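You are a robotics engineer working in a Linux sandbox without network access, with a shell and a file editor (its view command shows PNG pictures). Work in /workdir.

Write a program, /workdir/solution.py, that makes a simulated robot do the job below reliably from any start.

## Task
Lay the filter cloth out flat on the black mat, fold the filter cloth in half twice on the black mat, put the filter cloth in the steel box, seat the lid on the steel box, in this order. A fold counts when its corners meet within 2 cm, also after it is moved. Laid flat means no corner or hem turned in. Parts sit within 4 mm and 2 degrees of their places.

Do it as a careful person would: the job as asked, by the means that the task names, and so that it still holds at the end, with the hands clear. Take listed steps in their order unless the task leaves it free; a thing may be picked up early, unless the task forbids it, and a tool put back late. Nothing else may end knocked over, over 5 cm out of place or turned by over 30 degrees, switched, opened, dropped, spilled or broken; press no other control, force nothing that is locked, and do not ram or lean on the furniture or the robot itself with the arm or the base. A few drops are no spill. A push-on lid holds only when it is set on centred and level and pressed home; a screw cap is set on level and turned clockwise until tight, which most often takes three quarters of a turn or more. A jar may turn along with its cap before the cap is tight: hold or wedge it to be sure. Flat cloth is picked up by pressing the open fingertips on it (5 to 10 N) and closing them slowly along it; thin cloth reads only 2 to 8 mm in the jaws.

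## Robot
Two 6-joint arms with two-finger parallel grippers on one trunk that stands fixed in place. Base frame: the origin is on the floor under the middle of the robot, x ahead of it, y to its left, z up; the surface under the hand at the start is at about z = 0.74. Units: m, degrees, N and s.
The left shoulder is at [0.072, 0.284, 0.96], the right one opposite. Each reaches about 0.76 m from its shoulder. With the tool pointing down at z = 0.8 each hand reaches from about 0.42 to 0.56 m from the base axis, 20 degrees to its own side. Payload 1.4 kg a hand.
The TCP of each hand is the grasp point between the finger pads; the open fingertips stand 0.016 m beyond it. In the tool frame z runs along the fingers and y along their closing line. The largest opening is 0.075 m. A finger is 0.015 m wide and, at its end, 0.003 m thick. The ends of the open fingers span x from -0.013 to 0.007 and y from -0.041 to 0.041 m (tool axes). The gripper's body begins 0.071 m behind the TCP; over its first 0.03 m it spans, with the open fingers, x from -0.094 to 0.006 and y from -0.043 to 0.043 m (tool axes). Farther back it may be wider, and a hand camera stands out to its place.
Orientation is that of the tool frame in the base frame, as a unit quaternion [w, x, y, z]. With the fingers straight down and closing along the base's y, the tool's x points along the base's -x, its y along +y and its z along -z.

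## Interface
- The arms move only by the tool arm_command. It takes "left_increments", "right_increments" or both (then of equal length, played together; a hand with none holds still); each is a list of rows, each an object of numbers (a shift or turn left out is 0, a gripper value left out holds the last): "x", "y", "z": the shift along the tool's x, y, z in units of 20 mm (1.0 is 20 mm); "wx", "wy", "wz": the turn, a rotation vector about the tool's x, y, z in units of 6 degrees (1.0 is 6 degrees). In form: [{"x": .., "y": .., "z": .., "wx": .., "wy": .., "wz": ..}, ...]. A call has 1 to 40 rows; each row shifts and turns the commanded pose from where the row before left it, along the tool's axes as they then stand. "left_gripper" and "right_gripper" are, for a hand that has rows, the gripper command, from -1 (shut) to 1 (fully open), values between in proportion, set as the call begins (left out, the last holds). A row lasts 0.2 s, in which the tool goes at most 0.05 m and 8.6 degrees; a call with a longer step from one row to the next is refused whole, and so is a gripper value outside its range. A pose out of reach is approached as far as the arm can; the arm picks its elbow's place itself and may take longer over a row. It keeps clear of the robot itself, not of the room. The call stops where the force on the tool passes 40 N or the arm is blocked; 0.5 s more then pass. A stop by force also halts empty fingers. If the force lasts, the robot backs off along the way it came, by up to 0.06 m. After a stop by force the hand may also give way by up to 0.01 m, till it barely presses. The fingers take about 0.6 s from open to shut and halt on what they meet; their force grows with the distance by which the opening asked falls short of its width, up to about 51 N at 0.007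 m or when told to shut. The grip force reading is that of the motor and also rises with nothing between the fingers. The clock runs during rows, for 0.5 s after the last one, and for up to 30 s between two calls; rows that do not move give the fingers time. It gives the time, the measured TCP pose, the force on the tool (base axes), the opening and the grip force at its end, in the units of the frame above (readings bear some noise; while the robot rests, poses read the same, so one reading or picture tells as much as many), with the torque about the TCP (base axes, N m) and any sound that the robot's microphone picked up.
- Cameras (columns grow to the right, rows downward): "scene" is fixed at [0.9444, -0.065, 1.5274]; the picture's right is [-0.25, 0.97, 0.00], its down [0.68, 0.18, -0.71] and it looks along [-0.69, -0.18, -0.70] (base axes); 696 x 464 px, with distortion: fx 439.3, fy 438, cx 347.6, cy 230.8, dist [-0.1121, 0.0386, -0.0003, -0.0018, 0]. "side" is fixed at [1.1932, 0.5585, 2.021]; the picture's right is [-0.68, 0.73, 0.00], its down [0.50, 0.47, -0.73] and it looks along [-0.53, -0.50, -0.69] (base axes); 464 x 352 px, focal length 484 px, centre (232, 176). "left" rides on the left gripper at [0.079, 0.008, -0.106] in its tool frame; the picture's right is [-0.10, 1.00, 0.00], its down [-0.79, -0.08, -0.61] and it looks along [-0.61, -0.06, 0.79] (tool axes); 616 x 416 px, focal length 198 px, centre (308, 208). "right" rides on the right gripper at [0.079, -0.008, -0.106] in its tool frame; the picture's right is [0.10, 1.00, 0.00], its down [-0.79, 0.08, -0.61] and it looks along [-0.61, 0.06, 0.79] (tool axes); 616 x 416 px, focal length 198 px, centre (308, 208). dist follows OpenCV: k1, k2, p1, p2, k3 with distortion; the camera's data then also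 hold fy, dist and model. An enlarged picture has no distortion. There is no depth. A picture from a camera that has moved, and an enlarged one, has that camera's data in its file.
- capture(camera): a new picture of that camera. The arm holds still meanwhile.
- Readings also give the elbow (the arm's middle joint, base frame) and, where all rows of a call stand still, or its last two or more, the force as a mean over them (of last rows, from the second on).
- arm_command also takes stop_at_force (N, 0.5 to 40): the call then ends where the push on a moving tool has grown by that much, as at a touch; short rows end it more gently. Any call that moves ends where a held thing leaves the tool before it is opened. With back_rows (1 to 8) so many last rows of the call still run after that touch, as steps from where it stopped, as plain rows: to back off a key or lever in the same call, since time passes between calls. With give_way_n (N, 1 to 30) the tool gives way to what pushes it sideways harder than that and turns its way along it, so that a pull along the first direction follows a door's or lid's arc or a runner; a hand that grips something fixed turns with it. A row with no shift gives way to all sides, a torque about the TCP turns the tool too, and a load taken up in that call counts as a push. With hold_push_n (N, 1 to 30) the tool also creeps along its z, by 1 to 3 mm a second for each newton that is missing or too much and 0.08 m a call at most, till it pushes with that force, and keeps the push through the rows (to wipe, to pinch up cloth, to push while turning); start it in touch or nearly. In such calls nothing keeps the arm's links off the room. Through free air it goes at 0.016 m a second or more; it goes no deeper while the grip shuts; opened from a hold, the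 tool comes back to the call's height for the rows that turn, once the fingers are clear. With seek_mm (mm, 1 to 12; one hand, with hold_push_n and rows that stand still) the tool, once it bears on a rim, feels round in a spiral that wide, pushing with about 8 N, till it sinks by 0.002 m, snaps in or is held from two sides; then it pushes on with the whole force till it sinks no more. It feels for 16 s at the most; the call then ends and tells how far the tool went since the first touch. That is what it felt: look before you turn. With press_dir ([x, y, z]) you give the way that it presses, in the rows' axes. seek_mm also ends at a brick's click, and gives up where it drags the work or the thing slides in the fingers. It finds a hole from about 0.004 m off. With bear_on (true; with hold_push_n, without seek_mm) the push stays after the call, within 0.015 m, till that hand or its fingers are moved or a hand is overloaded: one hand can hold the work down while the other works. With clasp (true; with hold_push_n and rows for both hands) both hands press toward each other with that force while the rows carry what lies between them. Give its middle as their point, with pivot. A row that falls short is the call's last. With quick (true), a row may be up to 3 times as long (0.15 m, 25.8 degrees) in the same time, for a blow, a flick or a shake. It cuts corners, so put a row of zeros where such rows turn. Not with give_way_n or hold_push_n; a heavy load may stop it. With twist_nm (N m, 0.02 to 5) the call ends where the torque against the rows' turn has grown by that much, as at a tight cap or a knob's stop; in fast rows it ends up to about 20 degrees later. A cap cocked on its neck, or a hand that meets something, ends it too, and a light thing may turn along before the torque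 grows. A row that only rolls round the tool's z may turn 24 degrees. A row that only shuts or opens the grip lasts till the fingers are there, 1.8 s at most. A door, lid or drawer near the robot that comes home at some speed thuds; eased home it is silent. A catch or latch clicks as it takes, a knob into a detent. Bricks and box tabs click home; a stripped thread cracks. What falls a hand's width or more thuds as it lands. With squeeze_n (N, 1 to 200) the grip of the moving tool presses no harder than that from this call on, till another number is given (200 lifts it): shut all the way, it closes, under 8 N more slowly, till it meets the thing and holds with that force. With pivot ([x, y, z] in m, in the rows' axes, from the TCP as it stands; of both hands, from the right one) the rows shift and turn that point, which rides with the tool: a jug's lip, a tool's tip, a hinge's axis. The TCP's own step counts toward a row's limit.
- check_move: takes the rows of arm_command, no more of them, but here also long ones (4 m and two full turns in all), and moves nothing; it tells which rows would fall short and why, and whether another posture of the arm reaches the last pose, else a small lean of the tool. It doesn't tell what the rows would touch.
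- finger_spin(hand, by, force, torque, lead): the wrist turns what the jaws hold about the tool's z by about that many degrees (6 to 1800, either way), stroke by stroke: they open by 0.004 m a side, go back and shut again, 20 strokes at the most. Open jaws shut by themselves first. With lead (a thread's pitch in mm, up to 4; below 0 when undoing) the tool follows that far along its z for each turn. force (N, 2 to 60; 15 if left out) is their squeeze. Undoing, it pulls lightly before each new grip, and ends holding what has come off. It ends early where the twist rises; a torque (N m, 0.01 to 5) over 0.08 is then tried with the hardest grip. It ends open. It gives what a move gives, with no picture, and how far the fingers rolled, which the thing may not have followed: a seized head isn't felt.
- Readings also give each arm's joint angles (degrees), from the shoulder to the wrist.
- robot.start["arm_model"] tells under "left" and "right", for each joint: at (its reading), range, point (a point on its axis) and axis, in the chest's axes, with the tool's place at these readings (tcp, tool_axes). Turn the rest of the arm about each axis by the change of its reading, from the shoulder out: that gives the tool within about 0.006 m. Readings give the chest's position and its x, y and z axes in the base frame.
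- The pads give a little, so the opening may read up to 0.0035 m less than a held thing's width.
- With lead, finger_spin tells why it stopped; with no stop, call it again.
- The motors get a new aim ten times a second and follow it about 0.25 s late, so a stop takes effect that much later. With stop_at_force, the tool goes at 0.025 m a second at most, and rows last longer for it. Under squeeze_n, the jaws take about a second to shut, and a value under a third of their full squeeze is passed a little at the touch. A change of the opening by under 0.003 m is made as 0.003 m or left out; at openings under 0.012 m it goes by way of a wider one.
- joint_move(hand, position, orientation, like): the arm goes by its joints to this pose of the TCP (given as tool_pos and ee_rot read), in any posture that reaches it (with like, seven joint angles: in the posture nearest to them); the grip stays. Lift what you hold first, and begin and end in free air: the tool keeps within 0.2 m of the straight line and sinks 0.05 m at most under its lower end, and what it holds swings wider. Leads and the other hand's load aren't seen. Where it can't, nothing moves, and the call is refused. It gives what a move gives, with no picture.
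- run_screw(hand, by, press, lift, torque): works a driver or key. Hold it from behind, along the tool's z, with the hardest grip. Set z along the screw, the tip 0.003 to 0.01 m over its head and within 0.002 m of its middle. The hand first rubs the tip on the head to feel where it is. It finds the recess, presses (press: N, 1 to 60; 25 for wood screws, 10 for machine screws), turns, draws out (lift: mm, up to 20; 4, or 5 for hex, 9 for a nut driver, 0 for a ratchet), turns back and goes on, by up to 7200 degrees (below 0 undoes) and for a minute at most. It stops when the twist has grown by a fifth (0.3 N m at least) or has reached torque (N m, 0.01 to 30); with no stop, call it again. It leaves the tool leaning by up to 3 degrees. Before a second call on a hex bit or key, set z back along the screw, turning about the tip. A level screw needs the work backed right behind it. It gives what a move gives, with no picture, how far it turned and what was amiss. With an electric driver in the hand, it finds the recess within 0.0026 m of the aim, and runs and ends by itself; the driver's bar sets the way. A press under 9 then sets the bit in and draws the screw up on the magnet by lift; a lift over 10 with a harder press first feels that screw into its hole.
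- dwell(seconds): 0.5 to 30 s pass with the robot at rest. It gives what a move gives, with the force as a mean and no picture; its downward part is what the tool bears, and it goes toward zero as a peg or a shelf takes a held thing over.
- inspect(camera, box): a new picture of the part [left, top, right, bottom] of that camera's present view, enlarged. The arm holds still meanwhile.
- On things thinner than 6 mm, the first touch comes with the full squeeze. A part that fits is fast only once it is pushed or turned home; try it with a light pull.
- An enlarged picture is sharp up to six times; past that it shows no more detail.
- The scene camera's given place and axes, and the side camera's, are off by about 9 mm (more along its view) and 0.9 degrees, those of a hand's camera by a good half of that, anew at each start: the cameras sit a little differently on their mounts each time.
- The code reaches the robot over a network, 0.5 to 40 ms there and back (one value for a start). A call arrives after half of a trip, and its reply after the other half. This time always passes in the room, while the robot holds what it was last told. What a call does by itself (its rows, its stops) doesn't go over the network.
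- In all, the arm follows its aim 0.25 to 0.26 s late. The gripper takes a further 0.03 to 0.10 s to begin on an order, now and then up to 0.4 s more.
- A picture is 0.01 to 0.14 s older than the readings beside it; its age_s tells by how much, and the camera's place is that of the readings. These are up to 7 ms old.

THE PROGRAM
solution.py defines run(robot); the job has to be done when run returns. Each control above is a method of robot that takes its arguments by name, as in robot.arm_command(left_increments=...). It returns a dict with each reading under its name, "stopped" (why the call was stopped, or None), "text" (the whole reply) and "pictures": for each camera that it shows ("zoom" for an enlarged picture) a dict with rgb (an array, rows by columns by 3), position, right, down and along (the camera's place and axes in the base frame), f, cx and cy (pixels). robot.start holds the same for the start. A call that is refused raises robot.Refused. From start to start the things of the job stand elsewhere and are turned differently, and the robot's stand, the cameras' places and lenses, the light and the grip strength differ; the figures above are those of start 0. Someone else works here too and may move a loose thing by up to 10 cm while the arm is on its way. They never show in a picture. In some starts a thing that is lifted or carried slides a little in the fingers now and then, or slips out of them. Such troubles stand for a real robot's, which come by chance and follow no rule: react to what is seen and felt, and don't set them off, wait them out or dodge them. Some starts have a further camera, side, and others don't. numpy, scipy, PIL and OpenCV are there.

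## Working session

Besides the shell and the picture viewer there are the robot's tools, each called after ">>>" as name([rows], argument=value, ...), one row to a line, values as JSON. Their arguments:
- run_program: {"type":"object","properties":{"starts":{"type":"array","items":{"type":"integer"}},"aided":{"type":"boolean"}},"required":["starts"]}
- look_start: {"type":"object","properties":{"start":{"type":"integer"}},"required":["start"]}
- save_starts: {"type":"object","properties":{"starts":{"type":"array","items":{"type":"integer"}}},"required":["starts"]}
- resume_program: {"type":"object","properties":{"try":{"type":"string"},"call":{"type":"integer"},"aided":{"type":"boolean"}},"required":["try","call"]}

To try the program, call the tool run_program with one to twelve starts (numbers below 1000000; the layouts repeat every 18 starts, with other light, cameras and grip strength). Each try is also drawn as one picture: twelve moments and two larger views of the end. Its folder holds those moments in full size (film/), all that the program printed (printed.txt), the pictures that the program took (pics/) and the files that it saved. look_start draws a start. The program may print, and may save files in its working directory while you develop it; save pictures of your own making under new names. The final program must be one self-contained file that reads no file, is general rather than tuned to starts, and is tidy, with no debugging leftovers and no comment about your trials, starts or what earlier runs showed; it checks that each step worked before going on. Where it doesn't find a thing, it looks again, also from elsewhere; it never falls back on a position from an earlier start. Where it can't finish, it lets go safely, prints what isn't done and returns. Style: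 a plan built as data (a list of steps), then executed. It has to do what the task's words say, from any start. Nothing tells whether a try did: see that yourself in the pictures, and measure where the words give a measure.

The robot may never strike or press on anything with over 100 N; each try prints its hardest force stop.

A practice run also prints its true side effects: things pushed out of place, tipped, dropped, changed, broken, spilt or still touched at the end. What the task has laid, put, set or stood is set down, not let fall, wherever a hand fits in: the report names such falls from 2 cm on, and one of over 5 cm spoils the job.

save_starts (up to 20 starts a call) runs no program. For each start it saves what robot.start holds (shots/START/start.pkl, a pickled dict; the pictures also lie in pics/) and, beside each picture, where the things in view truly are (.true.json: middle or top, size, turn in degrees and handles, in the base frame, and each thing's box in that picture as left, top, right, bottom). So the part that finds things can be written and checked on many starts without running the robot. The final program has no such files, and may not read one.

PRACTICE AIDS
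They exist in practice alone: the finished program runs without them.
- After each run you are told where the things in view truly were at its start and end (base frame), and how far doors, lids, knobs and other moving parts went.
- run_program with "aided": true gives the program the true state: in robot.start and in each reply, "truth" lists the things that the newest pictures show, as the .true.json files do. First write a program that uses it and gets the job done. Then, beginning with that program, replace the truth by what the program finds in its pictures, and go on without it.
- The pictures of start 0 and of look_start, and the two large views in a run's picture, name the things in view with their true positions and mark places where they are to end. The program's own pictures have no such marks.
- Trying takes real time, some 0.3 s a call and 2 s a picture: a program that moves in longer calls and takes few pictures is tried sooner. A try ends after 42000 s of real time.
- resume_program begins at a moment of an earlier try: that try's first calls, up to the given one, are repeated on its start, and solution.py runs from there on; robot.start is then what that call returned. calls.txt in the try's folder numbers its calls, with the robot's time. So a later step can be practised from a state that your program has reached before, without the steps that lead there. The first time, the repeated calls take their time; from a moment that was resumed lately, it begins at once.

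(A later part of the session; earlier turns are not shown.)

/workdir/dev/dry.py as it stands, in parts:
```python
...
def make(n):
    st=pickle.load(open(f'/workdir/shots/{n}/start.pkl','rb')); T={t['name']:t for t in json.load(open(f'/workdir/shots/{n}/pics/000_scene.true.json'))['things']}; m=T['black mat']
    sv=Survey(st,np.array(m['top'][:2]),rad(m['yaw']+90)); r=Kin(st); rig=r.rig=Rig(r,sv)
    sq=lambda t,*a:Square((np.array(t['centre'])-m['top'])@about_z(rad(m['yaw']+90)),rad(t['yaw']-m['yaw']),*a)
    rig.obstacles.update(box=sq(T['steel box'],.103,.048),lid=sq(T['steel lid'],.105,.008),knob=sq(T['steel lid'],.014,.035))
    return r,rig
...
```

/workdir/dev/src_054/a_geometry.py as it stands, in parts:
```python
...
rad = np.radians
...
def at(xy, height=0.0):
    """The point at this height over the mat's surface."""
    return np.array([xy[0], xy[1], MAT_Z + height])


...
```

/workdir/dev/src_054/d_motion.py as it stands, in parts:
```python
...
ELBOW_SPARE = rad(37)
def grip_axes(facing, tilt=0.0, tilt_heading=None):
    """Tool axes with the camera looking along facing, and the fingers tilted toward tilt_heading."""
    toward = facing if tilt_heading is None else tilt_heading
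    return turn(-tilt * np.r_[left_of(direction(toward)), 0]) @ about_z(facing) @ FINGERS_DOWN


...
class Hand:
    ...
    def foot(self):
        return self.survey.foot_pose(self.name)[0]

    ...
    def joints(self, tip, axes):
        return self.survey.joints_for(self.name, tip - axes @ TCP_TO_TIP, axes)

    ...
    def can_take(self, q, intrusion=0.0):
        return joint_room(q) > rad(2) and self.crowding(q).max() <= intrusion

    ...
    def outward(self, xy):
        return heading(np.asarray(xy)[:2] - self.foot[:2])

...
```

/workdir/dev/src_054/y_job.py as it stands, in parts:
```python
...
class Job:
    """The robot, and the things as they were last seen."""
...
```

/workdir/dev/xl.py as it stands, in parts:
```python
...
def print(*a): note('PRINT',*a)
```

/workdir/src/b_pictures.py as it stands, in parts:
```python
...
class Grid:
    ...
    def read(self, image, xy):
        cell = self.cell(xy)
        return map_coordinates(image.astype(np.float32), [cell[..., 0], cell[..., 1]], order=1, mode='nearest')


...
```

View /workdir/start0/pics/000_side.png

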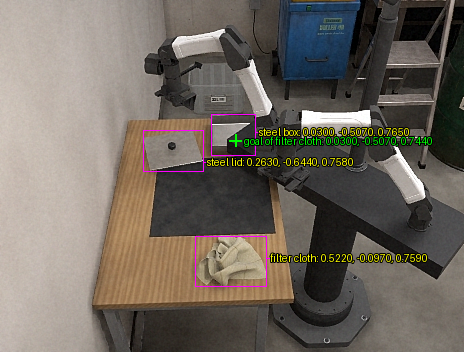

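```bash
cd /workdir; cat dev/dry.py; cat dev/load.py; grep -v "miss\|press\|swept\|TIP\|quad\|things" runs/054_start216/notes.txt | cut -c1-170 | head -70
```

```text
# dry.py layout.. : kinematic dry run of the cloth steps with scripted outlines
exec(open('/workdir/dev/load.py').read())
VERB='-v' in sys.argv
def note(*a):
    if VERB or a[0] in('  limp','fold plan','box plan','knob tilt','folded'): print('   ',*a)
def stage(*a): pass
stage_tow=stage_packet=stage_stroke=stage_lid=stage_box=stage_things=stage_fold=stage_scoop=stage_snap=stage
def stage_drag(): return .012
def stage_limpness(job): return 0
def limp_side(job,side): return side>0
exec([l for l in open('/workdir/dev/xl.py') if l.startswith('VARIANT')][0])
_hl=open('/workdir/src/h_cloth_steps.py').read().replace('if norm(left.tip - right.tip) < span + 0.018:','if norm(left.tip - right.tip) > 0.29:'); exec(compile(_hl,'h','exec'))
def left_behind(*a): return False
def stage_target(b,s): return b.middle
class Kin:
    Refused=RuntimeError
    def __init__(s,start):
        s.start=start; s.t=0; s.least=.008; s.q={h:rad(np.array(start[h+'_joint angles'])[[0,1,3,4,5,6]]-[0,0,0,0,90,0])*JOINT_SIGNS[h] for h in HANDS}; s.c={h:q.copy() for h,q in s.q.items()}; s.w=dict.fromkeys(HANDS,.075); s.rig=None; s.worst={}
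    def reply(s):
        r=dict(stopped=None,text='',time_s=s.t)
        for h in HANDS:
            r[h+'_joint angles']=np.insert(np.degrees(s.q[h]*JOINT_SIGNS[h])+[0,0,0,0,90,0],2,0); r[h+'_grip_width']=s.w[h]; r[h+'_wrist_force']=np.zeros(3)
        return r
    def arm_command(s,**k):
        n=len(k.get('left_increments') or k['right_increments']); assert 0<n<=40; s.t+=.2*n+.5
        import inspect; who='/'.join([f.function for f in inspect.stack(0) if f.function not in('arm_command','command','play','line','<module>')][:2])
        for i in range(n):
            for h in HANDS:
                if h+'_increments' in k:
                    row=k[h+'_increments'][i]; tcp,A=chain(s.c[h])[3:]; d=.02*np.array([row[a] for a in 'xyz']); w=rad(6)*np.array([row[a] for a in('wx','wy','wz')]); assert norm(d)<=.05 and norm(w)<=rad(8.6)
                    s.c[h]=solve_chain(tcp+A@d,A@turn(w)); st=stiction(s.q[h]); s.q[h]=np.clip(s.q[h],s.c[h]-st,s.c[h]+st)
            if min(x.pose(s.q[x.name])[0][2] for x in s.rig.hands)<MAT_Z-.004: continue
            B=[x.balls(s.q[x.name]) for x in s.rig.hands]
            for key,v in [('arms',gap_between(*B))]+[('crowd'+x.name[0],-x.crowding(s.q[x.name]).max()) for x in s.rig.hands]+[(nm,min(t.gaps(b).min() for b in B)) for nm,t in s.rig.obstacles.items()]: s.worst[key]=min(s.worst.get(key,(9,'')),(v,who+(f' {[int(s.rig.obstacles[key].gaps(b).argmin()) for b in B]}' if key in s.rig.obstacles else f' {s.rig.hands[key[-1]=="r"].crowding(s.q[HANDS[key[-1]=="r"]]).argmax()}' if key[0]=='c' else '')+f' {np.degrees(s.q[HANDS[key!="crowdl"]]).round()}'))
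        for h in HANDS:
            if h+'_gripper' in k: s.w[h]=max((k[h+'_gripper']+1)/2*.075,s.least)
        return s.reply()
    def dwell(s,seconds): s.t+=seconds; return s.reply()
    def report(s,tag): print(f'  {tag} t={s.t:.0f}',{k:(round(float(v)*1e3),w) for k,(v,w) in s.worst.items() if v<(-.004 if k[0]=='c' else .03 if k=='arms' else .012)}); s.worst={}
def poly(P):
    m=np.zeros(TABLE_GRID.xy.shape[:2],np.uint8); cv2.fillPoly(m,[np.int32(TABLE_GRID.cell(np.array(P))[:,::-1]*16)],1,shift=4); return Outline(m)
NOW=[None]
def cloth_outline(v): return NOW[0]
Rig.look=Rig.zoom=Rig.glance=lambda s,*a:None
def printed_line(views,xy,*a): return xy
Rig.fixed_views=lambda s,*a:[]
def make(n):
    st=pickle.load(open(f'/workdir/shots/{n}/start.pkl','rb')); T={t['name']:t for t in json.load(open(f'/workdir/shots/{n}/pics/000_scene.true.json'))['things']}; m=T['black mat']
    sv=Survey(st,np.array(m['top'][:2]),rad(m['yaw']+90)); r=Kin(st); rig=r.rig=Rig(r,sv)
    sq=lambda t,*a:Square((np.array(t['centre'])-m['top'])@about_z(rad(m['yaw']+90)),rad(t['yaw']-m['yaw']),*a)
    rig.obstacles.update(box=sq(T['steel box'],.103,.048),lid=sq(T['steel lid'],.105,.008),knob=sq(T['steel lid'],.014,.035))
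    return r,rig
def rect(site,a,b,c,d): return poly([site.xy(a,c),site.xy(b,c),site.xy(b,d),site.xy(a,d)])
Rig.close_views=lambda s,*a:[]
def fit_lid(v,l): return l
def fit_box(v,b): return b
def hide(v,l): return v
def rim_shows(*a): return False
Rig.look=Rig.zoom=Rig.glance=lambda s,*a:None
def _look(s,focus):
    s.rig.travel({hand: watch_pose(hand, focus) for hand in s.rig.hands}); s.cloth=NOW[0]; s.track([])
Job.look=_look
if __name__=='__main__':
  for n in [int(a) for a in sys.argv[1:] if a[0]!='-']:
    r,rig=make(n); job=Job(rig); site=job.site; h=.159; print(n,site.middle); t0=time.time(); job.box,job.lid=rig.obstacles['box'],rig.obstacles['lid']
    def go(f,o,tag,focus=MAT_FOCUS):
        if o is not None: job.cloth=NOW[0]=o
        try: f(job)
        except Failed as e: print('  FAILED',e)
        free_hands(job); job.look(focus); r.report(tag)
    job.look(MAT_FOCUS); r.report('start')
    if not lid_aside(job):
        r.least=.031; go(park_lid,None,'park'); job.lid=parking_place(job); job.look(MAT_FOCUS); r.least=.008; print('  aside',lid_aside(job))
    if '-s' in sys.argv:
      go(spread_cloth,poly([(-.07,.26),(-.2,.37),(-.08,.45),(.02,.36)]),'trail')
      job.misses=3; go(spread_cloth,poly(job.box.middle+np.array([(-.07,.07),(-.07,-.07),(.07,-.07),(.07,.07)])),'anywhere')
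      for tag,o in (('tri',poly([(-.13,.28),(-.13,-.15),(.09,.07)])),('sq',rect(site,-h,h,-h,h))): go(spread_cloth,o,tag)
    if '-m' in sys.argv:
      for a,b in ((-1,1),(1,1),(1,-1),(-1,-1)):
        r.least=.0022; job.shovelled=False; P=[site.xy(h*x,h*y) for x,y in ((-1,1),(1,1),(1,-1),(-1,-1))]; k=((-1,1),(1,1),(1,-1),(-1,-1)).index((a,b)); P=P[k:]+P[:k]
        go(lambda job:straighten_tip(job,job.cloth.quad(site.ahead)[k]),poly([P[0]+.02*unit(P[1]-P[0])]+P[1:]+[P[0]+.02*unit(P[3]-P[0])]),f'mend{k}'); r.least=.008
    job.limpness=1 if '-L' in sys.argv else -1 if '-R' in sys.argv else 0
    go(fold_once,rect(site,-h,h,-h,h),'fold1'); c=folding_place(job)-[CLOTH_SIDE/2,0]
    go(fold_again,poly(c+np.array([(0,-.081),(.324,-.081),(.324,.081),(0,.081)])),'fold2')
    go(box_cloth,poly(c+np.array([(0,-.081),(.16,-.081),(.16,.081),(0,.081)])),'box',STEEL_FOCUS)
    if '-l' in sys.argv:
      r.least=.031; go(seat_lid,None,'lid',STEEL_FOCUS); job.lid=Square(job.box.middle,job.box.yaw,LID_HALF,LID_ON_BOX); job.look(STEEL_FOCUS); print('  seated',seated(job)); r.report('check'); go(seat_lid,None,'relid',STEEL_FOCUS)
    print('  cpu',round(time.time()-t0))
import sys,pickle,json,time,glob
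for f in sorted(glob.glob('/workdir/src/[a-y]_*.py')): exec(compile(open(f).read(),f,'exec'))
np.set_printoptions(precision=3,suppress=True,linewidth=200)
class Log:
    """views of a logged run"""
    def __init__(s,name):
        s.D=pickle.load(open(f'/workdir/runs/{name}/log.pkl','rb')); s.log=s.D['log']; s.by={e['n']:e for e in s.log}
    def survey(s,n):
        k=min(k for k in s.D['states'] if k>=n); sv=Survey.__new__(Survey); sv.__dict__.update(pickle.loads(s.D['states'][k]['survey'])); sv.fixed={k:{**v,'rgb':np.zeros(v['rgb'],np.uint8)} for k,v in getattr(sv,'fixed',{}).items()}; return sv
    def pics(s): return [(e['n'],e['name'],e['args']['camera']) for e in s.log if e['name'] in('capture','inspect')]
    def view(s,n,register=True):
        e=s.by[n]; cam=e['args']['camera']; p=dict(next(iter(e['reply']['pictures'].values())))
        p['rgb']=cv2.imdecode(np.frombuffer(p['rgb'],np.uint8),1)[:,:,::-1]
        sv=s.survey(n); v=sv.view(cam,p)
        if cam in HANDS and register:
            if e['name']=='capture': v.registered=sv.register(v)
            else:
                m=max(k for k,nm,c in s.pics() if k<n and nm=='capture' and c==cam); w=s.view(m); v.place,v.axes=w.place,w.axes
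        v.hidden=s.rig(n,sv).hidden(v)
        return v
    def rig(s,n,sv=None):
        st=dict(s.D['start'])
        for e in s.log:
            if e['n']<=n: st.update({k:v for k,v in e['reply'].items() if k.startswith(('left_','right_'))})
        r=type('R',(),dict(start=st)); return Rig(r,sv or s.survey(n))
    def looks(s):
        'groups of pictures taken without a move between'
        out=[];cur=[]
        for e in s.log:
            if e['name'] in('capture','inspect'): cur.append(e['n'])
            elif cur: out.append(cur);cur=[]
        return out+([cur] if cur else [])
    def rounds(s):
        return [ns for ns in s.looks() if s.by[ns[0]]['name']=='inspect' and s.by[ns[-1]]['name']=='capture' and len(ns)>=3]
    def corners(s,ns):
        T=next((t for t in map(s.truth,ns) if t),None); return None if T is None else s.to_mat(T['own_corners'])
    def truth(s,n,name='filter cloth'):
        T=s.by[n]['reply'].get('truth') or []; return next((t for t in T if t['name']==name),None)
    def to_mat(s,p):
        m=s.D['extra']['mat'] if s.D.get('extra') else next(t for t in s.D['start']['truth'] if t['name']=='black mat')
        return (np.array(p,float)-[m['top'][0],m['top'][1],0])@about_z(rad(m['yaw']+90))
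def sheet(ims,cols,out='/workdir/dev/t.png',w=None):
    if w: ims=[cv2.resize(i,(w,int(round(w*i.shape[0]/i.shape[1]))),interpolation=cv2.INTER_AREA) for i in ims]
    H=max(i.shape[0] for i in ims); W=max(i.shape[1] for i in ims)
    ims=[np.pad(i,((0,H-i.shape[0]),(0,W-i.shape[1]),(0,0))) for i in ims]
    while len(ims)%cols: ims.append(np.zeros_like(ims[0]))
    cv2.imwrite(out,np.vstack([np.hstack(ims[k:k+cols]) for k in range(0,len(ims),cols)])[:,:,::-1])
def top(v,o=None,C=None,low=(-.26,-.24),high=(.24,.46),cs=True):
    g=TABLE_GRID; im=np.ascontiguousarray(g.draw(v,v.rgb,MAT_Z+.001).astype(np.uint8))
    P=lambda p:tuple(int(round(k)) for k in g.cell(p)[::-1])
    if o is not None and len(o.points):
        cv2.polylines(im,[np.int32(np.round(g.cell(o.points)[:,::-1]))],True,(0,255,0),1)
        for c in (o.corners if cs else []):
            cv2.line(im,P(c.xy),P(c.xy+.02*c.inward),(0,255,255),1); cv2.putText(im,f'{c.doubt:.0f}',P(c.xy-.015*c.inward),0,.45,(255,255,0) if c.doubt<4 else (0,200,255))
    if C is not None:
        for i,p in enumerate(C): cv2.circle(im,P(p),4,(255,0,0),1)
    a,b=g.cell(low).astype(int),g.cell(high).astype(int)
    return np.ascontiguousarray(im[a[0]:b[0],a[1]:b[1]])
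def cached(o):
    out=[]
    for d in pickle.load(open(f"/workdir/dev/fc/{o['run']}_{o['n']}.pkl",'rb')):
        v=View.__new__(View); v.__dict__.update(d); v.rgb=cv2.imdecode(v.rgb,1)[:,:,::-1]
        v.hidden=np.unpackbits(v.hidden)[:v.rgb.shape[0]*v.rgb.shape[1]].reshape(v.rgb.shape[:2])>0
        v.logs=np.log(cv2.GaussianBlur(v.rgb.astype(np.float32),(0,0),0.8)+4); out.append(v)
    return out
NO SIDE CAMERA
[12 14s] #### find the box and the lid 1
[18 17s] knob [909, 909, 909, 909, 902]
[18 17s] box score 2.262
[23 24s] == area 0.0288 open 0.280 top 0.805 [[20, 400, 0], [-3, 239, 4], [-21, 204, -1], [-167, 380, -1]] D [39, 163, 188, 200, 217, 229]
[23 24s] box score 2.055
[23 24s] #### find the box and the lid 2
[29 28s] box score 2.231
[34 32s] == area 0.0288 open 0.280 top 0.805 [[20, 400, 0], [-3, 239, 4], [-21, 204, -1], [-167, 380, -1]] D [39, 163, 188, 200, 217, 229]
[34 32s] box score 2.048
[34 32s] #### find the box and the lid 3
[40 39s] box score 2.611
[45 45s] == area 0.0290 open 0.280 top 0.805 [[20, 400, 0], [-3, 239, 4], [-21, 204, -1], [-167, 380, -1]] D [39, 163, 188, 200, 217, 229]
[45 45s]    THINGS lid [ 0.3 -0.9] -0.0d z0.1 sl[ 0. -0.] 0.105 box [ 0.1 -3.2] 0.4d z0.0 sl[-0. -0.]
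[45 45s] #### make room for the cloth 1
[45 45s] knob tilt 0
[50 50s]    before grip | true-box [261.6  67.9] 13.0d z-43.0 tilt 1 | thought [ 0.3 -0.9] -0.0d z0.1 sl[ 0. -0.] | seen [ 0.7 -1.9] 0.0d z-0.4 sl[0.1 0.1]
[65 71s] == area 0.0289 open 0.280 top 0.805 [[20, 400, 0], [-3, 239, 4], [-21, 204, -1], [-167, 380, -1]] D [39, 163, 188, 200, 217, 229]
[65 71s] knob [909, 903, 833, 833, 833]
[65 71s]    THINGS lid [-1.4  5.5] -0.0d z4.0 sl[-0.2 -0.5] 0.105 box [ 0.2 -3.2] 0.3d z-0.0 sl[-0.  0.]
[65 71s] #### spread the cloth out 1
[75 88s]    held Scoop l sw0 op34 st1.3 ld0 sl0.85 | w21 z15 pinch 25 tool [[-5, 2, -1]]
[84 106s] == area 0.0402 open 0.420 top 0.780 [[7, 16, 1], [30, -23, 2], [-3, -30, 25], [-141, 233, 2]] D [40, 44, 52, 264, 298, 308]
[84 106s]    THINGS lid [ 0.3 -1. ] -0.0d z-0.1 sl[-0.  -0.6] 0.105 box [ 0.1 -3.1] 0.3d z-0.0 sl[ 0. -0.]
[84 106s] #### spread the cloth out 2
[84 106s] hem cost 4.286
[96 122s]    held Scoop l sw0 op34 st1.3 ld0 sl0.85 | w23 z11 pinch 28 tool [[0, 3, -5]]
[97 122s]    held Scoop r sw0 op34 st1.3 ld0 sl0.85 | w21 z14 pinch 28 tool [[-33, -66, 19]]
[100 131s] taut 0.330 flips [np.True_, np.True_] [-82, -54]
[102 143s] !! right hand out of reach, approached as far as the arm can: row 6 (row 6: the arm would meet the robot's body; short by 0.014 m and
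[103 144s] !! the right forearm leant on something, up to 10 N
[105 144s]    laid l w21 z10 pinch 28 tool [[3, -2, -10]] r w18 z12 pinch 28 tool [[-36, 54, -84]]
[106 146s] !! the right forearm leant on something, up to 10 N
[108 150s] anchor right True
[113 155s] == area 0.0723 open 0.690 top 0.774 [[-71, -26, 3], [25, -143, 1], [93, 95, 1], [-190, 209, 7]] D [152, 204, 247, 263, 306, 412]
[113 155s]    THINGS lid [ 0.3 -1. ] 0.0d z-0.3 sl[ 0.1 -0.5] 0.105 box [ 0.1 -3.1] 0.3d z-0.0 sl[ 0. -0.]
[113 155s] #### spread the cloth out 3
[113 155s] hem cost 3.495
[128 175s]    held Scoop l sw0 op34 st1.3 ld0 sl0.85 | w23 z11 pinch 22 tool [[10, 1, -9]]
[129 175s]    held Scoop r sw0 op34 st1.3 ld0 sl0.85 | w18 z16 pinch 27 tool [[2, 3, -5]]
[131 183s] taut 0.285 flips [np.True_, np.True_] [-48, -61]
[132 193s] !! the right forearm leant on something, up to 14 N
[134 193s]    laid l w21 z11 pinch 22 tool [[14, -4, -16]] r w18 z13 pinch 27 tool [[-2, 7, -10]]
[135 194s] !! the right forearm leant on something, up to 14 N
[136 198s] !! the right forearm leant on something, up to 8 N
[141 202s] == area 0.0947 open 0.910 top 0.768 [[121, 209, 1], [102, -112, 1], [-181, -116, 14], [-192, 190, 7]] D [283, 306, 313, 321, 421, 443]
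[141 202s]    THINGS lid [ 0.2 -0.6] -0.1d z-0.1 sl[ 0.1 -0.5] 0.105 box [ 0.1 -3.1] 0.3d z0.0 sl[ 0. -0.]
[141 202s] #### spread the cloth out 4
[141 202s] hem cost 4.158
[156 221s]    held Scoop l sw0 op34 st1.3 ld0 sl0.85 | w23 z11 pinch 23 tool [[-2, 1, -7]]
[157 221s]    held Scoop r sw0 op34 st1.3 ld0 sl0.85 | w18 z6 pinch 25 tool [[1, 2, -13]]
[159 229s] taut 0.293 flips [np.True_, np.True_] [-92, -95]
[160 239s] !! the right forearm leant on something, up to 12 N
[161 240s] !! the right forearm leant on something, up to 12 N
[163 240s]    laid l w23 z11 pinch 23 tool [[0, -2, -11]] r w18 z11 pinch 25 tool [[-2, 6, -23]]
[164 241s] !! the right forearm leant on something, up to 11 N
[165 244s] !! the right forearm leant on something, up to 8 N
[170 249s] == area 0.0906 open 0.870 top 0.771 [[-178, -122, 16], [104, -103, 1], [111, 177, 1], [-197, 187, 9]] D [280, 283, 308, 309, 416, 417]
[170 249s]    THINGS lid [ 0.3 -1.1] -0.0d z-0.2 sl[ 0.  -0.6] 0.105 box [ 0.1 -3.1] 0.3d z0.0 sl[ 0. -0.]
[170 249s] #### spread the cloth out 5
[180 264s]    held Scoop l sw0 op34 st1.3 ld0 sl0.85 | w18 z10 pinch 23 tool [[-2, 2, -14]]
[189 282s] == area 0.0465 open 0.480 top 0.793 [[-15, 36, 1], [97, -80, 1], [-59, 97, 1], [-134, 243, -1]] D [75, 161, 165, 235, 239, 397]
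[189 282s]    THINGS lid [ 0.2 -0.9] 0.1d z-0.2 sl[ 0.1 -0.5] 0.105 box [ 0.1 -3.1] 0.3d z-0.0 sl[ 0. -0.]
[189 282s] #### spread the cloth out 6
[189 282s] hem cost 4.979
[201 296s]    held Scoop l sw0 op34 st1.3 ld0 sl0.85 | w18 z8 pinch 22 tool [[1, 5, 1]]
[202 296s]    held Scoop r sw0 op34 st1.3 ld0 sl0.85 | w23 z18 pinch 29 tool [[-1, -3, -6]]
[207 308s] taut 0.434 flips [np.True_, np.True_] [-60, -25]
[211 320s]    laid l w18 z9 pinch 22 tool [[2, -2, -3]] r w23 z13 pinch 29 tool [[0, -7, -9]]
[218 334s] == area 0.0405 open 0.430 top 0.773 [[19, 47, 1], [-90, -135, 11], [38, 51, 6], [-171, 250, 7]] D [20, 213, 226, 278, 289, 394]
```

```bash
cd /workdir; cat > dev/an150.py <<'EOF'
__name__='x'
exec(open('/workdir/dev/dry.py').read())
for n in (0,1,2):
    r,rig=make(n); job=Job(rig)
    print(n,[ (h.name,h.foot.round(3)) for h in rig.hands], job.site.middle, rig.obstacles['box'].middle, rig.obstacles['lid'].middle)
r,rig=make(0); job=Job(rig); rig.obstacles.pop('lid'); rig.obstacles.pop('knob')
for h in rig.hands:
    print(h.name,'least tilt for a pinch facing outward; rows x, cols y from +.25 to -.25')
    for x in np.arange(.225,-.23,-.025):
        row=''
        for y in np.arange(.25,-.26,-.025):
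            t=None
            for tilt in range(0,56,3):
                q=h.joints(at((x,y),0.0),grip_axes(h.outward((x,y)),rad(tilt)))
                if h.can_take(q) and q[2]>ELBOW_SPARE: t=tilt;break
            row+=f'{t:3d}' if t is not None else '  .'
        print(f'{x*1e3:5.0f}',row)
EOF
python3 dev/an150.py; cat src/a_geometry.py | sed -n 60,150p
```

```text
0 [('left', array([-0.65 ,  0.275,  0.96 ])), ('right', array([-0.226, -0.149,  0.96 ]))] [-0.034  0.03 ] [-0.1   -0.317] [ 0.161 -0.249]
1 [('left', array([-0.37,  0.37,  0.96])), ('right', array([-0.37, -0.23,  0.96]))] [0.034 0.03 ] [-0.1   -0.317] [ 0.229 -0.318]
2 [('left', array([-0.47,  0.37,  0.96])), ('right', array([-0.47, -0.23,  0.96]))] [-0.046  0.03 ] [-0.1   -0.317] [ 0.153 -0.333]
left least tilt for a pinch facing outward; rows x, cols y from +.25 to -.25
  225   .  .  .  .  .  .  .  .  .  .  .  .  .  .  .  .  .  .  .  .  .
  200   .  .  .  .  .  .  .  .  .  .  .  .  .  .  .  .  .  .  .  .  .
  175   .  .  .  .  .  .  .  .  .  .  .  .  .  .  .  .  .  .  .  .  .
  150   .  .  .  .  .  .  .  .  .  .  .  .  .  .  .  .  .  .  .  .  .
  125   .  .  .  .  .  .  .  .  .  .  .  .  .  .  .  .  .  .  .  .  .
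  100   .  .  .  .  .  .  .  .  .  .  .  .  .  .  .  .  .  .  .  .  .
   75   .  .  .  .  .  .  .  .  .  .  .  .  .  .  .  .  .  .  .  .  .
   50   .  .  .  .  .  .  .  .  .  .  .  .  .  .  .  .  .  .  .  .  .
   25   .  .  .  .  .  .  .  .  .  .  .  .  .  .  .  .  .  .  .  .  .
    0  39 39 39 42 42  .  .  .  .  .  .  .  .  .  .  .  .  .  .  .  .
  -25  33 33 33 36 36 36 39 42 42  .  .  .  .  .  .  .  .  .  .  .  .
  -50  27 27 30 30 30 33 33 36 36 39 42  .  .  .  .  .  .  .  .  .  .
  -75  21 24 24 24 24 27 27 30 33 33 36  .  .  .  .  .  .  .  .  .  .
 -100  18 18 18 18 21 21 24 24 27 30 30  .  .  .  .  .  .  .  .  .  .
 -125  12 12 12 12 15 15 18 18 21 24  .  .  .  .  .  .  .  .  .  .  .
 -150   6  6  6  9  9 12 12 15 15  .  .  .  .  .  .  .  .  .  .  .  .
 -175   0  0  0  3  3  6  6  9  .  .  .  .  .  .  .  .  .  .  .  .  .
 -200   0  0  0  0  0  0  3  3  .  .  .  .  .  .  .  .  .  .  .  .  .
 -225   0  0  0  0  0  0  0  .  .  .  .  .  .  .  .  .  .  .  .  .  .
right least tilt for a pinch facing outward; rows x, cols y from +.25 to -.25
  225  27 24 21 18 15 12  9  6  3  3  0  0  0  0  0  0  0  0  0  0  0
  200  24 21 18 12  9  6  3  0  0  0  0  0  0  0  0  0  0  0  0  0  0
  175  21 15 12  9  6  3  0  0  0  0  0  0  0  0  0  0  0  0  0  0  0
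  150  15 12  9  6  0  0  0  0  0  0  0  0  0  0  0  0  0  0  0  0  0
  125  12  9  6  0  0  0  0  0  0  0  0  0  0  0  0  0  0  0  0  0  0
  100   9  6  0  0  0  0  0  0  0  0  0  0  0  0  0  0  0  0  0  0  0
   75   6  0  0  0  0  0  0  0  0  0  0  0  0  0  0  0  0  0  0  0  0
   50   3  0  0  0  0  0  0  0  0  0  0  0  0  0  0  0  .  .  .  0  0
   25   0  0  0  0  0  0  0  0  0  0  0  0  0  0  0  .  .  .  .  .  .
    0   0  0  0  0  0  0  0  0  0  0  0  0  0  0  .  .  .  .  .  .  .
  -25   0  0  0  0  0  0  0  0  0  0  0  0  .  .  .  .  .  .  .  .  .
  -50   0  0  0  0  0  0  0  0  0  0  0  .  .  .  .  .  .  .  .  .  .
  -75   0  0  0  0  0  0  0  0  0  0  .  .  .  .  .  .  .  .  .  .  .
 -100   0  0  0  0  0  0  0  0  0  .  .  .  .  .  .  .  .  .  .  .  .
 -125   0  0  0  0  0  0  0  0  .  .  .  .  .  .  .  .  .  .  .  .  .
 -150   0  0  0  0  0  0  0  .  .  .  .  .  .  .  .  .  .  .  .  .  .
 -175   0  0  0  0  0  0  0  .  .  .  .  .  .  .  .  .  .  .  .  .  .
 -200   0  0  0  0  0  0  .  .  .  .  .  .  .  .  .  .  .  .  .  .  .
 -225   0  0  0  0  0  .  .  .  .  .  .  .  .  .  .  .  .  .  .  .  .
def direction(angle):
    return np.array([np.cos(angle), np.sin(angle)])


def left_of(vector):
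    return np.stack([-vector[..., 1], vector[..., 0]], -1)


def wrap(angle, period=2 * np.pi):
    return (angle + period / 2) % period - period / 2


def at(xy, height=0.0):
    """The point at this height over the mat's surface."""
    return np.array([xy[0], xy[1], MAT_Z + height])


class Square:
    """A square block: its middle, the heading of one side, half its side, and the height and slope of its top."""

    def __init__(self, middle, yaw, half, height=0.0, slope=(0.0, 0.0)):
        self.middle, self.yaw, self.half, self.height = np.array(middle[:2]), wrap(yaw, np.pi / 2), half, height
        self.slope = np.array(slope)

    def top(self, xy):
        """The points of its top's plane over these places."""
        return np.concatenate([xy, MAT_Z + self.height + (xy - self.middle) @ self.slope[:, None]], -1)

    def local(self, points):
        return (np.asarray(points)[..., :2] - self.middle) @ about_z(self.yaw)[:2, :2]

    def corners(self):
        return self.middle + self.half * np.array([[1, 1], [-1, 1], [-1, -1], [1, -1]]) @ about_z(-self.yaw)[:2, :2]

    def outside(self, points):
        """How far the points lie outside the square, seen from above; negative inside."""
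        beyond = np.abs(self.local(points)) - self.half
        return norm(np.maximum(beyond, 0), axis=-1) + np.minimum(beyond.max(-1), 0)

    def gaps(self, balls):
        """How far each ball (x, y, z, radius) is from the walls."""
        return np.hypot(self.outside(balls), np.maximum(balls[:, 2] - MAT_Z - self.height, 0)) - balls[:, 3]


# ---------------------------------------------------------------- arm kinematics

SHOULDER_OFFSET, UPPER_ARM, FOREARM, FOREARM_BEND, WRIST_LINK = 0.02, 0.264, 0.25224, rad(13.76), 0.074
WRIST_TO_TCP = np.array([0.044, 0, 0.1663])
TCP_TO_TIP = np.array([-0.001, 0, 0.0185])
FINGERS_DOWN = np.diag([-1., 1, -1])
JOINT_LOW = rad([-140, -80, 26, -84, -80, -113])
JOINT_HIGH = rad([140, 112, 168, 84, 80, 113])


def chain(q):
    """Elbow, wrist pitch joint, wrist centre, TCP and tool axes, from the arm's foot."""
    swing = about_z(q[0])
    elbow = np.array([SHOULDER_OFFSET + UPPER_ARM * np.sin(q[1]), 0, UPPER_ARM * np.cos(q[1])])
    slope = q[1] + q[2] - FOREARM_BEND
    joint = elbow + FOREARM * np.array([np.sin(slope), 0, np.cos(slope)])
    pitch = swing @ turn([0, q[1] + q[2] + q[3] - np.pi, 0])
    axes = pitch @ turn([q[4], 0, 0]) @ about_z(q[5]) @ FINGERS_DOWN
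    wrist = swing @ joint - WRIST_LINK * pitch[:, 2]
    return swing @ elbow, swing @ joint, wrist, wrist + axes @ WRIST_TO_TCP, axes


def solve_chain(tcp, axes):
    """Joint angles for a TCP pose; the elbow angle goes negative where it is too far."""
    wrist = tcp - axes @ WRIST_TO_TCP
    swing = heading(wrist)
    local = about_z(-swing) @ axes @ FINGERS_DOWN
    pitch = np.arctan2(local[0, 2], local[2, 2])
    side = -np.arcsin(np.clip(local[1, 2], -1, 1))
    roll = np.arctan2(local[1, 0], local[1, 1])
    out = np.hypot(*wrist[:2]) + WRIST_LINK * np.sin(pitch) - SHOULDER_OFFSET
    high = wrist[2] + WRIST_LINK * np.cos(pitch)
    cosine = (out ** 2 + high ** 2 - UPPER_ARM ** 2 - FOREARM ** 2) / (2 * UPPER_ARM * FOREARM)
    bend = np.arccos(np.clip(cosine, -1, 1))
    lift = np.arctan2(out, high) - np.arctan2(FOREARM * np.sin(bend), UPPER_ARM + FOREARM * np.cos(bend))
    elbow = bend + FOREARM_BEND - max(cosine - 1, 0)
    return np.array([swing, lift, elbow, pitch + np.pi - lift - elbow, side, roll])


def stiction(q):
    """How far each joint trails its aim; the shoulder's friction grows with its load."""
    return rad([0.44, max(0.85 + 0.9 * np.sin(q[1]), 0.6), 1.1, 1.25, 1.05, 0.95])


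def joint_room(q):
    """The smallest distance of any joint from the end of its working range."""
    return min((q - JOINT_LOW).min(), (JOINT_HIGH - q).min())
```

```bash
cd /workdir; cat > dev/an151.py <<'EOF'
import pickle,numpy as np
D=pickle.load(open('/workdir/dev/f2feat.pkl','rb'))
for f in sorted(D,key=lambda f:f['xy']):
    fl=(f['F'].mean(0)-f['N'].mean(0))*1e3
    print(f"{f['run']:13}{f['hem']:+d} xy{f['xy']*1e3:3.0f} flap{fl[0]:4.0f}{fl[1]:4.0f} N{f['N'].mean(0)[0]*1e3:4.0f}{f['N'].mean(0)[1]*1e3:4.0f} px{f['px']*1e3:4.0f} py{f['py']*1e3:4.0f} xmin{f['xmin']*1e3:4.0f} ymax{f['ymax']*1e3:4.0f} dnear{(f['near1']-f['near0'])*1e3:4.0f} dnc{(f['nearc1']-f['nearc0'])*1e3:4.0f} fold{(f['far1']-(f['far0']+f['near0'])/2)*1e3:4.0f}{(f['farc1']-(f['farc0']+f['nearc0'])/2)*1e3:4.0f} dhem{(f['hem1']-f['hem0'])*1e3:4.0f} dcl{(f['cl1']-f['cl0'])*1e3:4.0f} len{(f['far1']-f['near1'])*1e3:4.0f} wid{(f['hem1']-f['cl1'])*1e3:4.0f}")
EOF
python3 dev/an151.py
```

```text
054_start220 +1 xy  5 flap   2  -1 N  -1  -1 px  73 py -69 xmin  -5 ymax   5 dnear  -2 dnc  -2 fold  -6  -7 dhem   3 dcl  -1 len 158 wid 163
041_start167 +1 xy  7 flap   2   0 N   5   0 px  79 py -66 xmin   0 ymax   4 dnear  -1 dnc  -2 fold  -8 -12 dhem  -1 dcl  -4 len 156 wid 157
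053_start202 -1 xy  7 flap   4   0 N  -1   0 px  73 py -63 xmin  -2 ymax   4 dnear   3 dnc   1 fold  -1  -4 dhem   2 dcl  -0 len 158 wid 160
050_start196 +1 xy  8 flap   5  -3 N   2  -1 px  73 py -69 xmin  -1 ymax   4 dnear   0 dnc   2 fold  -4  -2 dhem   0 dcl  -5 len 158 wid 160
040_start149 +1 xy  8 flap   2   3 N   8   0 px  84 py -64 xmin   1 ymax   4 dnear  -0 dnc  -4 fold  -6  -9 dhem   4 dcl  -1 len 157 wid 156
040_start145 +1 xy  8 flap  -5   0 N   3  -2 px  74 py -71 xmin  -4 ymax   0 dnear  -3 dnc   0 fold  -8 -12 dhem   0 dcl  -4 len 157 wid 162
053_start201 +1 xy  9 flap  -3  -6 N   8   7 px  72 py -64 xmin  -5 ymax   8 dnear  -7 dnc  -3 fold  -9 -10 dhem  -1 dcl  -7 len 161 wid 160
054_start218 +1 xy  9 flap  -1   4 N   1   3 px  67 py -63 xmin  -6 ymax   6 dnear  -6 dnc  -4 fold -11 -12 dhem   4 dcl  -1 len 156 wid 157
053_start199 +1 xy 10 flap   6  -5 N   1  -2 px  74 py -70 xmin  -2 ymax   6 dnear  -1 dnc   2 fold  -5  -6 dhem   5 dcl  -1 len 158 wid 167
041_start163 +1 xy 10 flap   7  -2 N   6  -2 px  81 py -73 xmin   1 ymax   6 dnear  -0 dnc  -0 fold  -5  -6 dhem   3 dcl  -3 len 158 wid 162
040_start151 -1 xy 11 flap  -2  -6 N   3   3 px  70 py -69 xmin  -4 ymax   5 dnear  -5 dnc  -1 fold  -7  -5 dhem  -0 dcl  -6 len 161 wid 158
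053_start208 -1 xy 11 flap  -7   5 N   2   1 px  60 py -57 xmin  -7 ymax   8 dnear  -9 dnc -14 fold -14 -15 dhem   4 dcl -13 len 155 wid 160
050_start185 +1 xy 11 flap   5  -4 N  -0   7 px  73 py -67 xmin  -2 ymax   5 dnear  -1 dnc   2 fold  -2  -1 dhem   1 dcl  -3 len 161 wid 159
054_start217 +1 xy 11 flap   7  -0 N  -0   2 px  77 py -66 xmin  -1 ymax   7 dnear   0 dnc   2 fold  -4  -8 dhem   4 dcl  -1 len 158 wid 163
050_start182 +1 xy 11 flap  10  -3 N  -1  -2 px  76 py -70 xmin  -3 ymax   1 dnear  -0 dnc   1 fold  -0  -2 dhem   1 dcl  -1 len 160 wid 162
050_start186 -1 xy 11 flap   4  -4 N   5   2 px  83 py -62 xmin   1 ymax   6 dnear   2 dnc   1 fold  -3  -7 dhem   6 dcl   8 len 158 wid 159
041_start176 +1 xy 11 flap   9  -5 N   1   3 px  79 py -65 xmin  -0 ymax   7 dnear  -1 dnc   1 fold  -3  -6 dhem   3 dcl   1 len 160 wid 163
054_start213 +1 xy 11 flap  -5  -0 N   4   0 px  70 py -73 xmin  -6 ymax   1 dnear  -5 dnc   1 fold  -9 -10 dhem  -0 dcl  -0 len 158 wid 158
054_start211 -1 xy 12 flap  -3  -7 N   4   2 px  68 py -68 xmin  -7 ymax   3 dnear  -8 dnc  -7 fold -12 -10 dhem   1 dcl   1 len 159 wid 160
040_start158 +1 xy 12 flap   7  -6 N   2   0 px  84 py -66 xmin  -0 ymax   3 dnear   0 dnc   1 fold  -6  -7 dhem   0 dcl  -1 len 157 wid 158
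041_start169 +1 xy 13 flap   9  -5 N   2   3 px  86 py -66 xmin   0 ymax   6 dnear   0 dnc   0 fold  -0  -0 dhem   1 dcl  -1 len 161 wid 155
041_start170 +1 xy 13 flap   4  -1 N   1   1 px  77 py -73 xmin   0 ymax   1 dnear   0 dnc   1 fold  -5  -4 dhem  -0 dcl  -1 len 158 wid 161
040_start156 +1 xy 13 flap   3  -9 N   4   3 px  78 py -67 xmin   0 ymax   3 dnear   1 dnc  -1 fold  -1  -2 dhem   0 dcl  -1 len 159 wid 157
040_start146 +1 xy 13 flap  -6  -1 N   5   2 px  70 py -66 xmin -12 ymax  10 dnear -12 dnc  -8 fold -13 -14 dhem   5 dcl  -1 len 162 wid 156
053_start205 -1 xy 14 flap  -3  -4 N   0   4 px  77 py -63 xmin  -4 ymax   1 dnear  -1 dnc  -5 fold  -6  -8 dhem  -2 dcl  -6 len 157 wid 153
053_start206 -1 xy 14 flap   0   7 N  -1  -2 px  72 py -63 xmin  -4 ymax  10 dnear  -3 dnc  -5 fold  -3  -8 dhem   6 dcl  -3 len 161 wid 167
041_start164 +1 xy 14 flap   6  -9 N   6   1 px  86 py -67 xmin   1 ymax   5 dnear   0 dnc   1 fold  -3  -9 dhem   3 dcl   0 len 161 wid 156
054_start212 +1 xy 14 flap  -1  -7 N   5   5 px  76 py -66 xmin  -7 ymax   6 dnear  -7 dnc   0 fold  -8  -9 dhem   6 dcl   2 len 162 wid 151
050_start184 +1 xy 14 flap   6 -10 N   1   5 px  78 py -69 xmin  -2 ymax   4 dnear   1 dnc   2 fold  -5  -1 dhem  -2 dcl   2 len 157 wid 153
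053_start207 -1 xy 14 flap  -2   3 N   8  -5 px  72 py -64 xmin  -4 ymax   5 dnear  -4 dnc  -5 fold  -4  -7 dhem   1 dcl   1 len 162 wid 159
050_start188 +1 xy 14 flap   8  -6 N   4  -2 px  86 py -74 xmin   1 ymax   5 dnear  -1 dnc   0 fold  -5  -1 dhem   1 dcl   1 len 158 wid 152
053_start203 -1 xy 15 flap  -7   4 N  11  -3 px  67 py -63 xmin  -4 ymax   7 dnear  -4 dnc  -7 fold  -8 -10 dhem   4 dcl  -1 len 158 wid 162
050_start189 -1 xy 15 flap  10  -7 N   1   0 px  76 py -68 xmin  -2 ymax   2 dnear  -1 dnc   0 fold  -1  -3 dhem  -1 dcl  -5 len 163 wid 157
050_start183 +1 xy 15 flap  13  -0 N   0  -4 px  79 py -71 xmin  -2 ymax   6 dnear  -1 dnc   0 fold  -3  -4 dhem   2 dcl  -8 len 159 wid 159
041_start172 -1 xy 16 flap  -8   2 N   4  -1 px  72 py -65 xmin  -9 ymax   3 dnear  -9 dnc  -6 fold -13 -15 dhem  -0 dcl  -1 len 158 wid 149
050_start189 -1 xy 17 flap   3   7 N   6   1 px  88 py -67 xmin   2 ymax  12 dnear   0 dnc   0 fold  -2  -1 dhem   5 dcl  -1 len 164 wid 149
053_start209 +1 xy 17 flap  -9  -1 N   8  -5 px  77 py -70 xmin -13 ymax   1 dnear -13 dnc  -5 fold  -8  -8 dhem   1 dcl  -2 len 168 wid 158
041_start175 +1 xy 17 flap   7 -12 N   0  -0 px  69 py -74 xmin  -3 ymax   4 dnear  -1 dnc   2 fold  -4  -0 dhem   2 dcl  -3 len 158 wid 162
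053_start200 +1 xy 17 flap  -6  -1 N   8  -2 px  69 py -68 xmin  -6 ymax   2 dnear  -6 dnc  -1 fold -13 -13 dhem  -1 dcl  -4 len 156 wid 156
040_start157 +1 xy 17 flap  -2 -11 N   8  -1 px  79 py -74 xmin  -2 ymax   1 dnear  -2 dnc   2 fold  -8  -7 dhem  -4 dcl   3 len 158 wid 151
050_start192 +1 xy 17 flap   5 -10 N   7  -5 px  83 py -87 xmin   3 ymax  -1 dnear   1 dnc   2 fold  -1  -0 dhem  -2 dcl  -0 len 159 wid 156
041_start174 -1 xy 17 flap  10   7 N  -3  -8 px  76 py -64 xmin  -3 ymax   3 dnear  -0 dnc  -1 fold  -3  -7 dhem   3 dcl   3 len 158 wid 149
050_start196 +1 xy 17 flap  -4  12 N  13 -10 px  82 py -58 xmin   4 ymax   8 dnear   2 dnc   1 fold  -1  -3 dhem  -1 dcl -20 len 159 wid 165
054_start221 +1 xy 18 flap  -8 -11 N   1   2 px  68 py -78 xmin -13 ymax   2 dnear -11 dnc  -3 fold -12 -12 dhem  -0 dcl   5 len 161 wid 154
040_start161 -1 xy 18 flap  -6   5 N   7  -7 px  74 py -69 xmin  -0 ymax  -0 dnear  -0 dnc   0 fold  -7  -8 dhem  -3 dcl  -5 len 155 wid 157
053_start210 -1 xy 21 flap  10   8 N  -2  -3 px  75 py -62 xmin  -3 ymax   9 dnear  -3 dnc  -3 fold  -5  -7 dhem   3 dcl  -1 len 158 wid 157
050_start191 -1 xy 21 flap   7  -6 N  10   6 px  90 py nan xmin   0 ymax  10 dnear  -0 dnc -41 fold  -1  17 dhem   2 dcl  -2 len 163 wid 139
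040_start152 -1 xy 21 flap -10  10 N  11  -9 px  69 py -61 xmin  -6 ymax   4 dnear  -7 dnc  -0 fold -11 -13 dhem   3 dcl  -7 len 158 wid 154
054_start219 +1 xy 22 flap  -9 -15 N   1  -0 px  58 py -79 xmin -13 ymax   1 dnear -10 dnc  -5 fold -13 -10 dhem   1 dcl  -6 len 160 wid 164
040_start148 +1 xy 22 flap  -8  -2 N   5   1 px  77 py -65 xmin  -8 ymax   4 dnear  -4 dnc  -0 fold  -8  -8 dhem   1 dcl  -7 len 160 wid 158
050_start195 +1 xy 24 flap  14 -12 N  -3  -2 px  77 py -66 xmin  -3 ymax   2 dnear  -0 dnc  -0 fold  -3  -1 dhem   1 dcl  -2 len 158 wid 161
040_start154 -1 xy 27 flap  -8  -6 N  17   3 px  83 py -66 xmin  -2 ymax  13 dnear  -4 dnc  -5 fold  -1 -10 dhem  11 dcl   4 len 167 wid 159
054_start215 -1 xy 29 flap -22 -10 N   1  -2 px  58 py -77 xmin -22 ymax   1 dnear -18 dnc  -9 fold -17 -14 dhem   0 dcl  -1 len 165 wid 161
054_start222 -1 xy 30 flap -18  16 N  24 -17 px  80 py -66 xmin  -1 ymax   5 dnear  -2 dnc  -3 fold   9   5 dhem   5 dcl  -6 len 175 wid 172
054_start222 -1 xy 67 flap -50  29 N  55 -22 px  79 py -63 xmin  -8 ymax  13 dnear  -6 dnc  -6 fold  26  13 dhem  12 dcl   3 len 194 wid 157
```

```bash
cd /workdir; grep -n "def snap" -A8 dev/*.py | head -30; grep -n "def stage_fold" -A8 dev/x[lcs].py dev/harness.py; grep -n "snap end" -B6 -A3 runs/054_start215/notes.txt | cut -c1-220; cat dev/sh2.py
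```

```text
dev/dry16.py:3:def snap(rig,tag,*a): print('    ',tag,*[np.degrees(h.q).round() for h in rig.hands],round(gap_between(*[h.balls() for h in rig.hands]),3))
dev/dry16.py-4-for n in (17,1,2):
dev/dry16.py-5-    r,rig=make(n); job=Job(rig); site=job.site; h=.159; print(n); job.box,job.lid=rig.obstacles['box'],rig.obstacles['lid']; job.look(MAT_FOCUS)
dev/dry16.py-6-    way=direction(rad(-123 if n==17 else -115)); end=np.maximum(site.xy(-0.02, 0.01), -0.025)+.08*way; l=left_of(way)*h
dev/dry16.py-7-    job.cloth=NOW[0]=poly([end+l,end-l,end-l-way*h,end+l-way*h]); r.report('')
dev/dry16.py-8-    fold2(job); snap(rig,'end'); r.report('f2')
--
dev/sol_030.py:2298:def snap(rig,tag,point,margin=.12,hands=()):
dev/sol_030.py-2299-    n=SPY[0].n+1; rig.fixed_views([point],margin)
dev/sol_030.py-2300-    for h in hands: rig.glance(h)
dev/sol_030.py-2301-    C=corners_now(); note('  snap',tag,f'pic{n}',C,'D',np.sort([norm(C[i]-C[j]) for i in range(4) for j in range(i)]),'tips',*[h.tip-[0,0,MAT_Z] for h in rig.hands],'w',[round(h.width*1e4) for h in rig.hands])
dev/sol_030.py-2302-def resumed_job(spy,rig,focus=MAT_FOCUS):
dev/sol_030.py-2303-    job=Job(rig); job.box=true_square(spy,'steel box',BOX_HALF,BOX_RIM); job.lid=true_lid(); job.lid.half=LID_HALF; job.lid.height=max(job.lid.height,.008)
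dev/sol_030.py-2304-    hands=[rig.look(h.name) for h in rig.hands]; steel=rig.fixed_views([at(STEEL_FOCUS)],0.28)
dev/sol_030.py-2305-    job.views=hands+rig.fixed_views([at(focus)],.25); job.cloth=cloth_outline(job.views); job.track(steel+hands)
dev/sol_030.py-2306-    return job
--
dev/solution_x17.py:2272:def snap(rig,tag,point,margin=.12,hands=()):
dev/solution_x17.py-2273-    n=SPY[0].n+1; rig.fixed_views([point],margin)
dev/solution_x17.py-2274-    for h in hands: rig.glance(h)
dev/solution_x17.py-2275-    C=corners_now(); note('  snap',tag,f'pic{n}',C,'D',np.sort([norm(C[i]-C[j]) for i in range(4) for j in range(i)]),'tips',*[h.tip-[0,0,MAT_Z] for h in rig.hands],'w',[round(h.width*1e4) for h in rig.hands])
dev/solution_x17.py-2276-def resumed_job(spy,rig,focus=MAT_FOCUS):
dev/solution_x17.py-2277-    job=Job(rig); job.box=true_square(spy,'steel box',BOX_HALF,BOX_RIM); job.lid=true_lid(); job.lid.half=LID_HALF; job.lid.height=max(job.lid.height,.008)
dev/solution_x17.py-2278-    hands=[rig.look(h.name) for h in rig.hands]; steel=rig.fixed_views([at(STEEL_FOCUS)],0.28)
dev/solution_x17.py-2279-    job.views=hands+rig.fixed_views([at(focus)],.25); job.cloth=cloth_outline(job.views); job.track(steel+hands)
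dev/solution_x17.py-2280-    return job
--
dev/xc.py:13:def snap(rig,tag,point,margin=.12,hands=()):
dev/xc.py-14-    n=SPY[0].n+1; rig.fixed_views([point],margin)
dev/xc.py-15-    for h in hands: rig.glance(h)
dev/xs.py:2:def stage_fold(tag,scoops):
dev/xs.py-3-    rig=SPY[0].rig; snap(rig,tag,np.mean([s.hand.tip for s in scoops],0)*[1,1,0]+[0,0,MAT_Z+.03],.2,[s.hand for s in scoops])
dev/xs.py-4-def vary(s,**k):
dev/xs.py-5-    for a,v in k.items(): setattr(s,a,v[RNG[0].integers(len(v))] if isinstance(v,tuple) else v)
dev/xs.py-6-    s.aim_at(s.xy); return s
dev/xs.py-7-def stage_scoop(tag,scoops):
dev/xs.py-8-    spy=SPY[0]
dev/xs.py-9-    for s in scoops:
dev/xs.py-10-        if isinstance(s,LinePinch): continue
78-[179 225s]  miss [3, -4] [0, 4]
79-[179 225s] press l [143. 105.] in -135 face -45 tilt 28 z2 off 3,-4 F9 step 2.4 | press r [143. -57.] in 135 face 45 tilt 38 z5 off -0,4 F9 step 2.4 |
80-[183 228s]   swept w22 lag -1 z2.8 w24 lag 3 z5.7
81-[187 230s]    held Scoop l sw0 op40 st2.4 ld8 sl0.85 | w22 z21 pinch 35 tool [[-61, -74, 53], [-69, -75, 41]]
82-[188 230s]    held Scoop r sw0 op40 st2.4 ld8 sl0.85 | w24 z17 pinch 31 tool [[6, -4, -4], [-4, -3, -14]]
83-[190 234s]    LEFT pic190 share 0.04 missed False tool [[8, -1, -7], [-2, -2, -17]] z [69, 82]
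84:[196 240s]   snap end pic194 [[-177, -41, 23], [-186, -51, 1], [-182, -53, 2], [-183, -47, 33]] D [5, 13, 25, 26, 32, 32] tips [-170, 87, 21] [-178, -34, 18] w [22, 24]
85-[203 247s] == area 0.0258 open 0.260 top 0.762 [[-203, -40, 5], [-186, -51, 1], [-183, -52, 3], [-210, -42, 1]] D [4, 8, 21, 23, 26, 29]
86-[203 247s] shape [164, 169] fill 1.020
87-[203 247s] boxed [0, 0, 0] [0, 0, 0]
# sh2.py cols w run:n,a-b ... raw pictures from several runs (non-picture calls are skipped)
exec(open('/workdir/dev/load.py').read())
cols,w=int(sys.argv[1]),int(sys.argv[2]); ims=[]; L={}
for a in sys.argv[3:]:
    run,ns=a.split(':'); G=L.setdefault(run,Log(run))
    for n in [k for p in ns.split(',') for k in range(int(p.split('-')[0]),int(p.split('-')[-1])+1)]:
        if not G.by[n]['reply'].get('pictures'): continue
        p=next(iter(G.by[n]['reply']['pictures'].values())); im=cv2.imdecode(np.frombuffer(p['rgb'],np.uint8),1)[:,:,::-1].copy()
        im=cv2.resize(im,(w,int(w*im.shape[0]/im.shape[1])),interpolation=cv2.INTER_AREA)[:int(w*.7)]
        cv2.putText(im,f"{run[4:]} {n} {G.by[n]['args']['camera']}",(4,16),0,.55,(0,255,255),2); ims.append(im)
sheet(ims,cols)
```

```bash
cd /workdir; for r in 054_start215 054_start219 054_start220 054_start217; do grep -h "snap end" runs/$r/notes.txt | cut -c1-200; done; python3 dev/sh2.py 4 480 054_start215:193-196 $(for r in 054_start219 054_start220 054_start217; do n=$(grep -h "snap end" runs/$r/notes.txt | head -1 | sed 's/.*pic\([0-9]*\).*/\1/'); echo $r:$((n-1))-$((n+3)); done)
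```

```text
[196 240s]   snap end pic194 [[-177, -41, 23], [-186, -51, 1], [-182, -53, 2], [-183, -47, 33]] D [5, 13, 25, 26, 32, 32] tips [-170, 87, 21] [-178, -34, 18] w [22, 24]
[462 496s]   snap end pic459 [[-214, 132, 7], [-213, 128, 1], [-214, 105, 30], [-202, 113, 28]] D [7, 15, 31, 33, 35, 37] tips [-209, 104, 26] [-205, -3, 18] w [21, 24]
[212 242s]   snap end pic209 [[-199, 131, 18], [-214, 142, 4], [-209, 134, 16], [-202, 135, 22]] D [6, 9, 11, 15, 23, 23] tips [-206, 124, 16] [-200, 6, 18] w [24, 24]
[293 288s]   snap end pic290 [[-121, 130, 18], [-132, 139, 7], [-129, 135, 14], [-120, 133, 19]] D [3, 9, 10, 10, 18, 18] tips [-127, 123, 15] [-119, 2, 16] w [26, 22]
```

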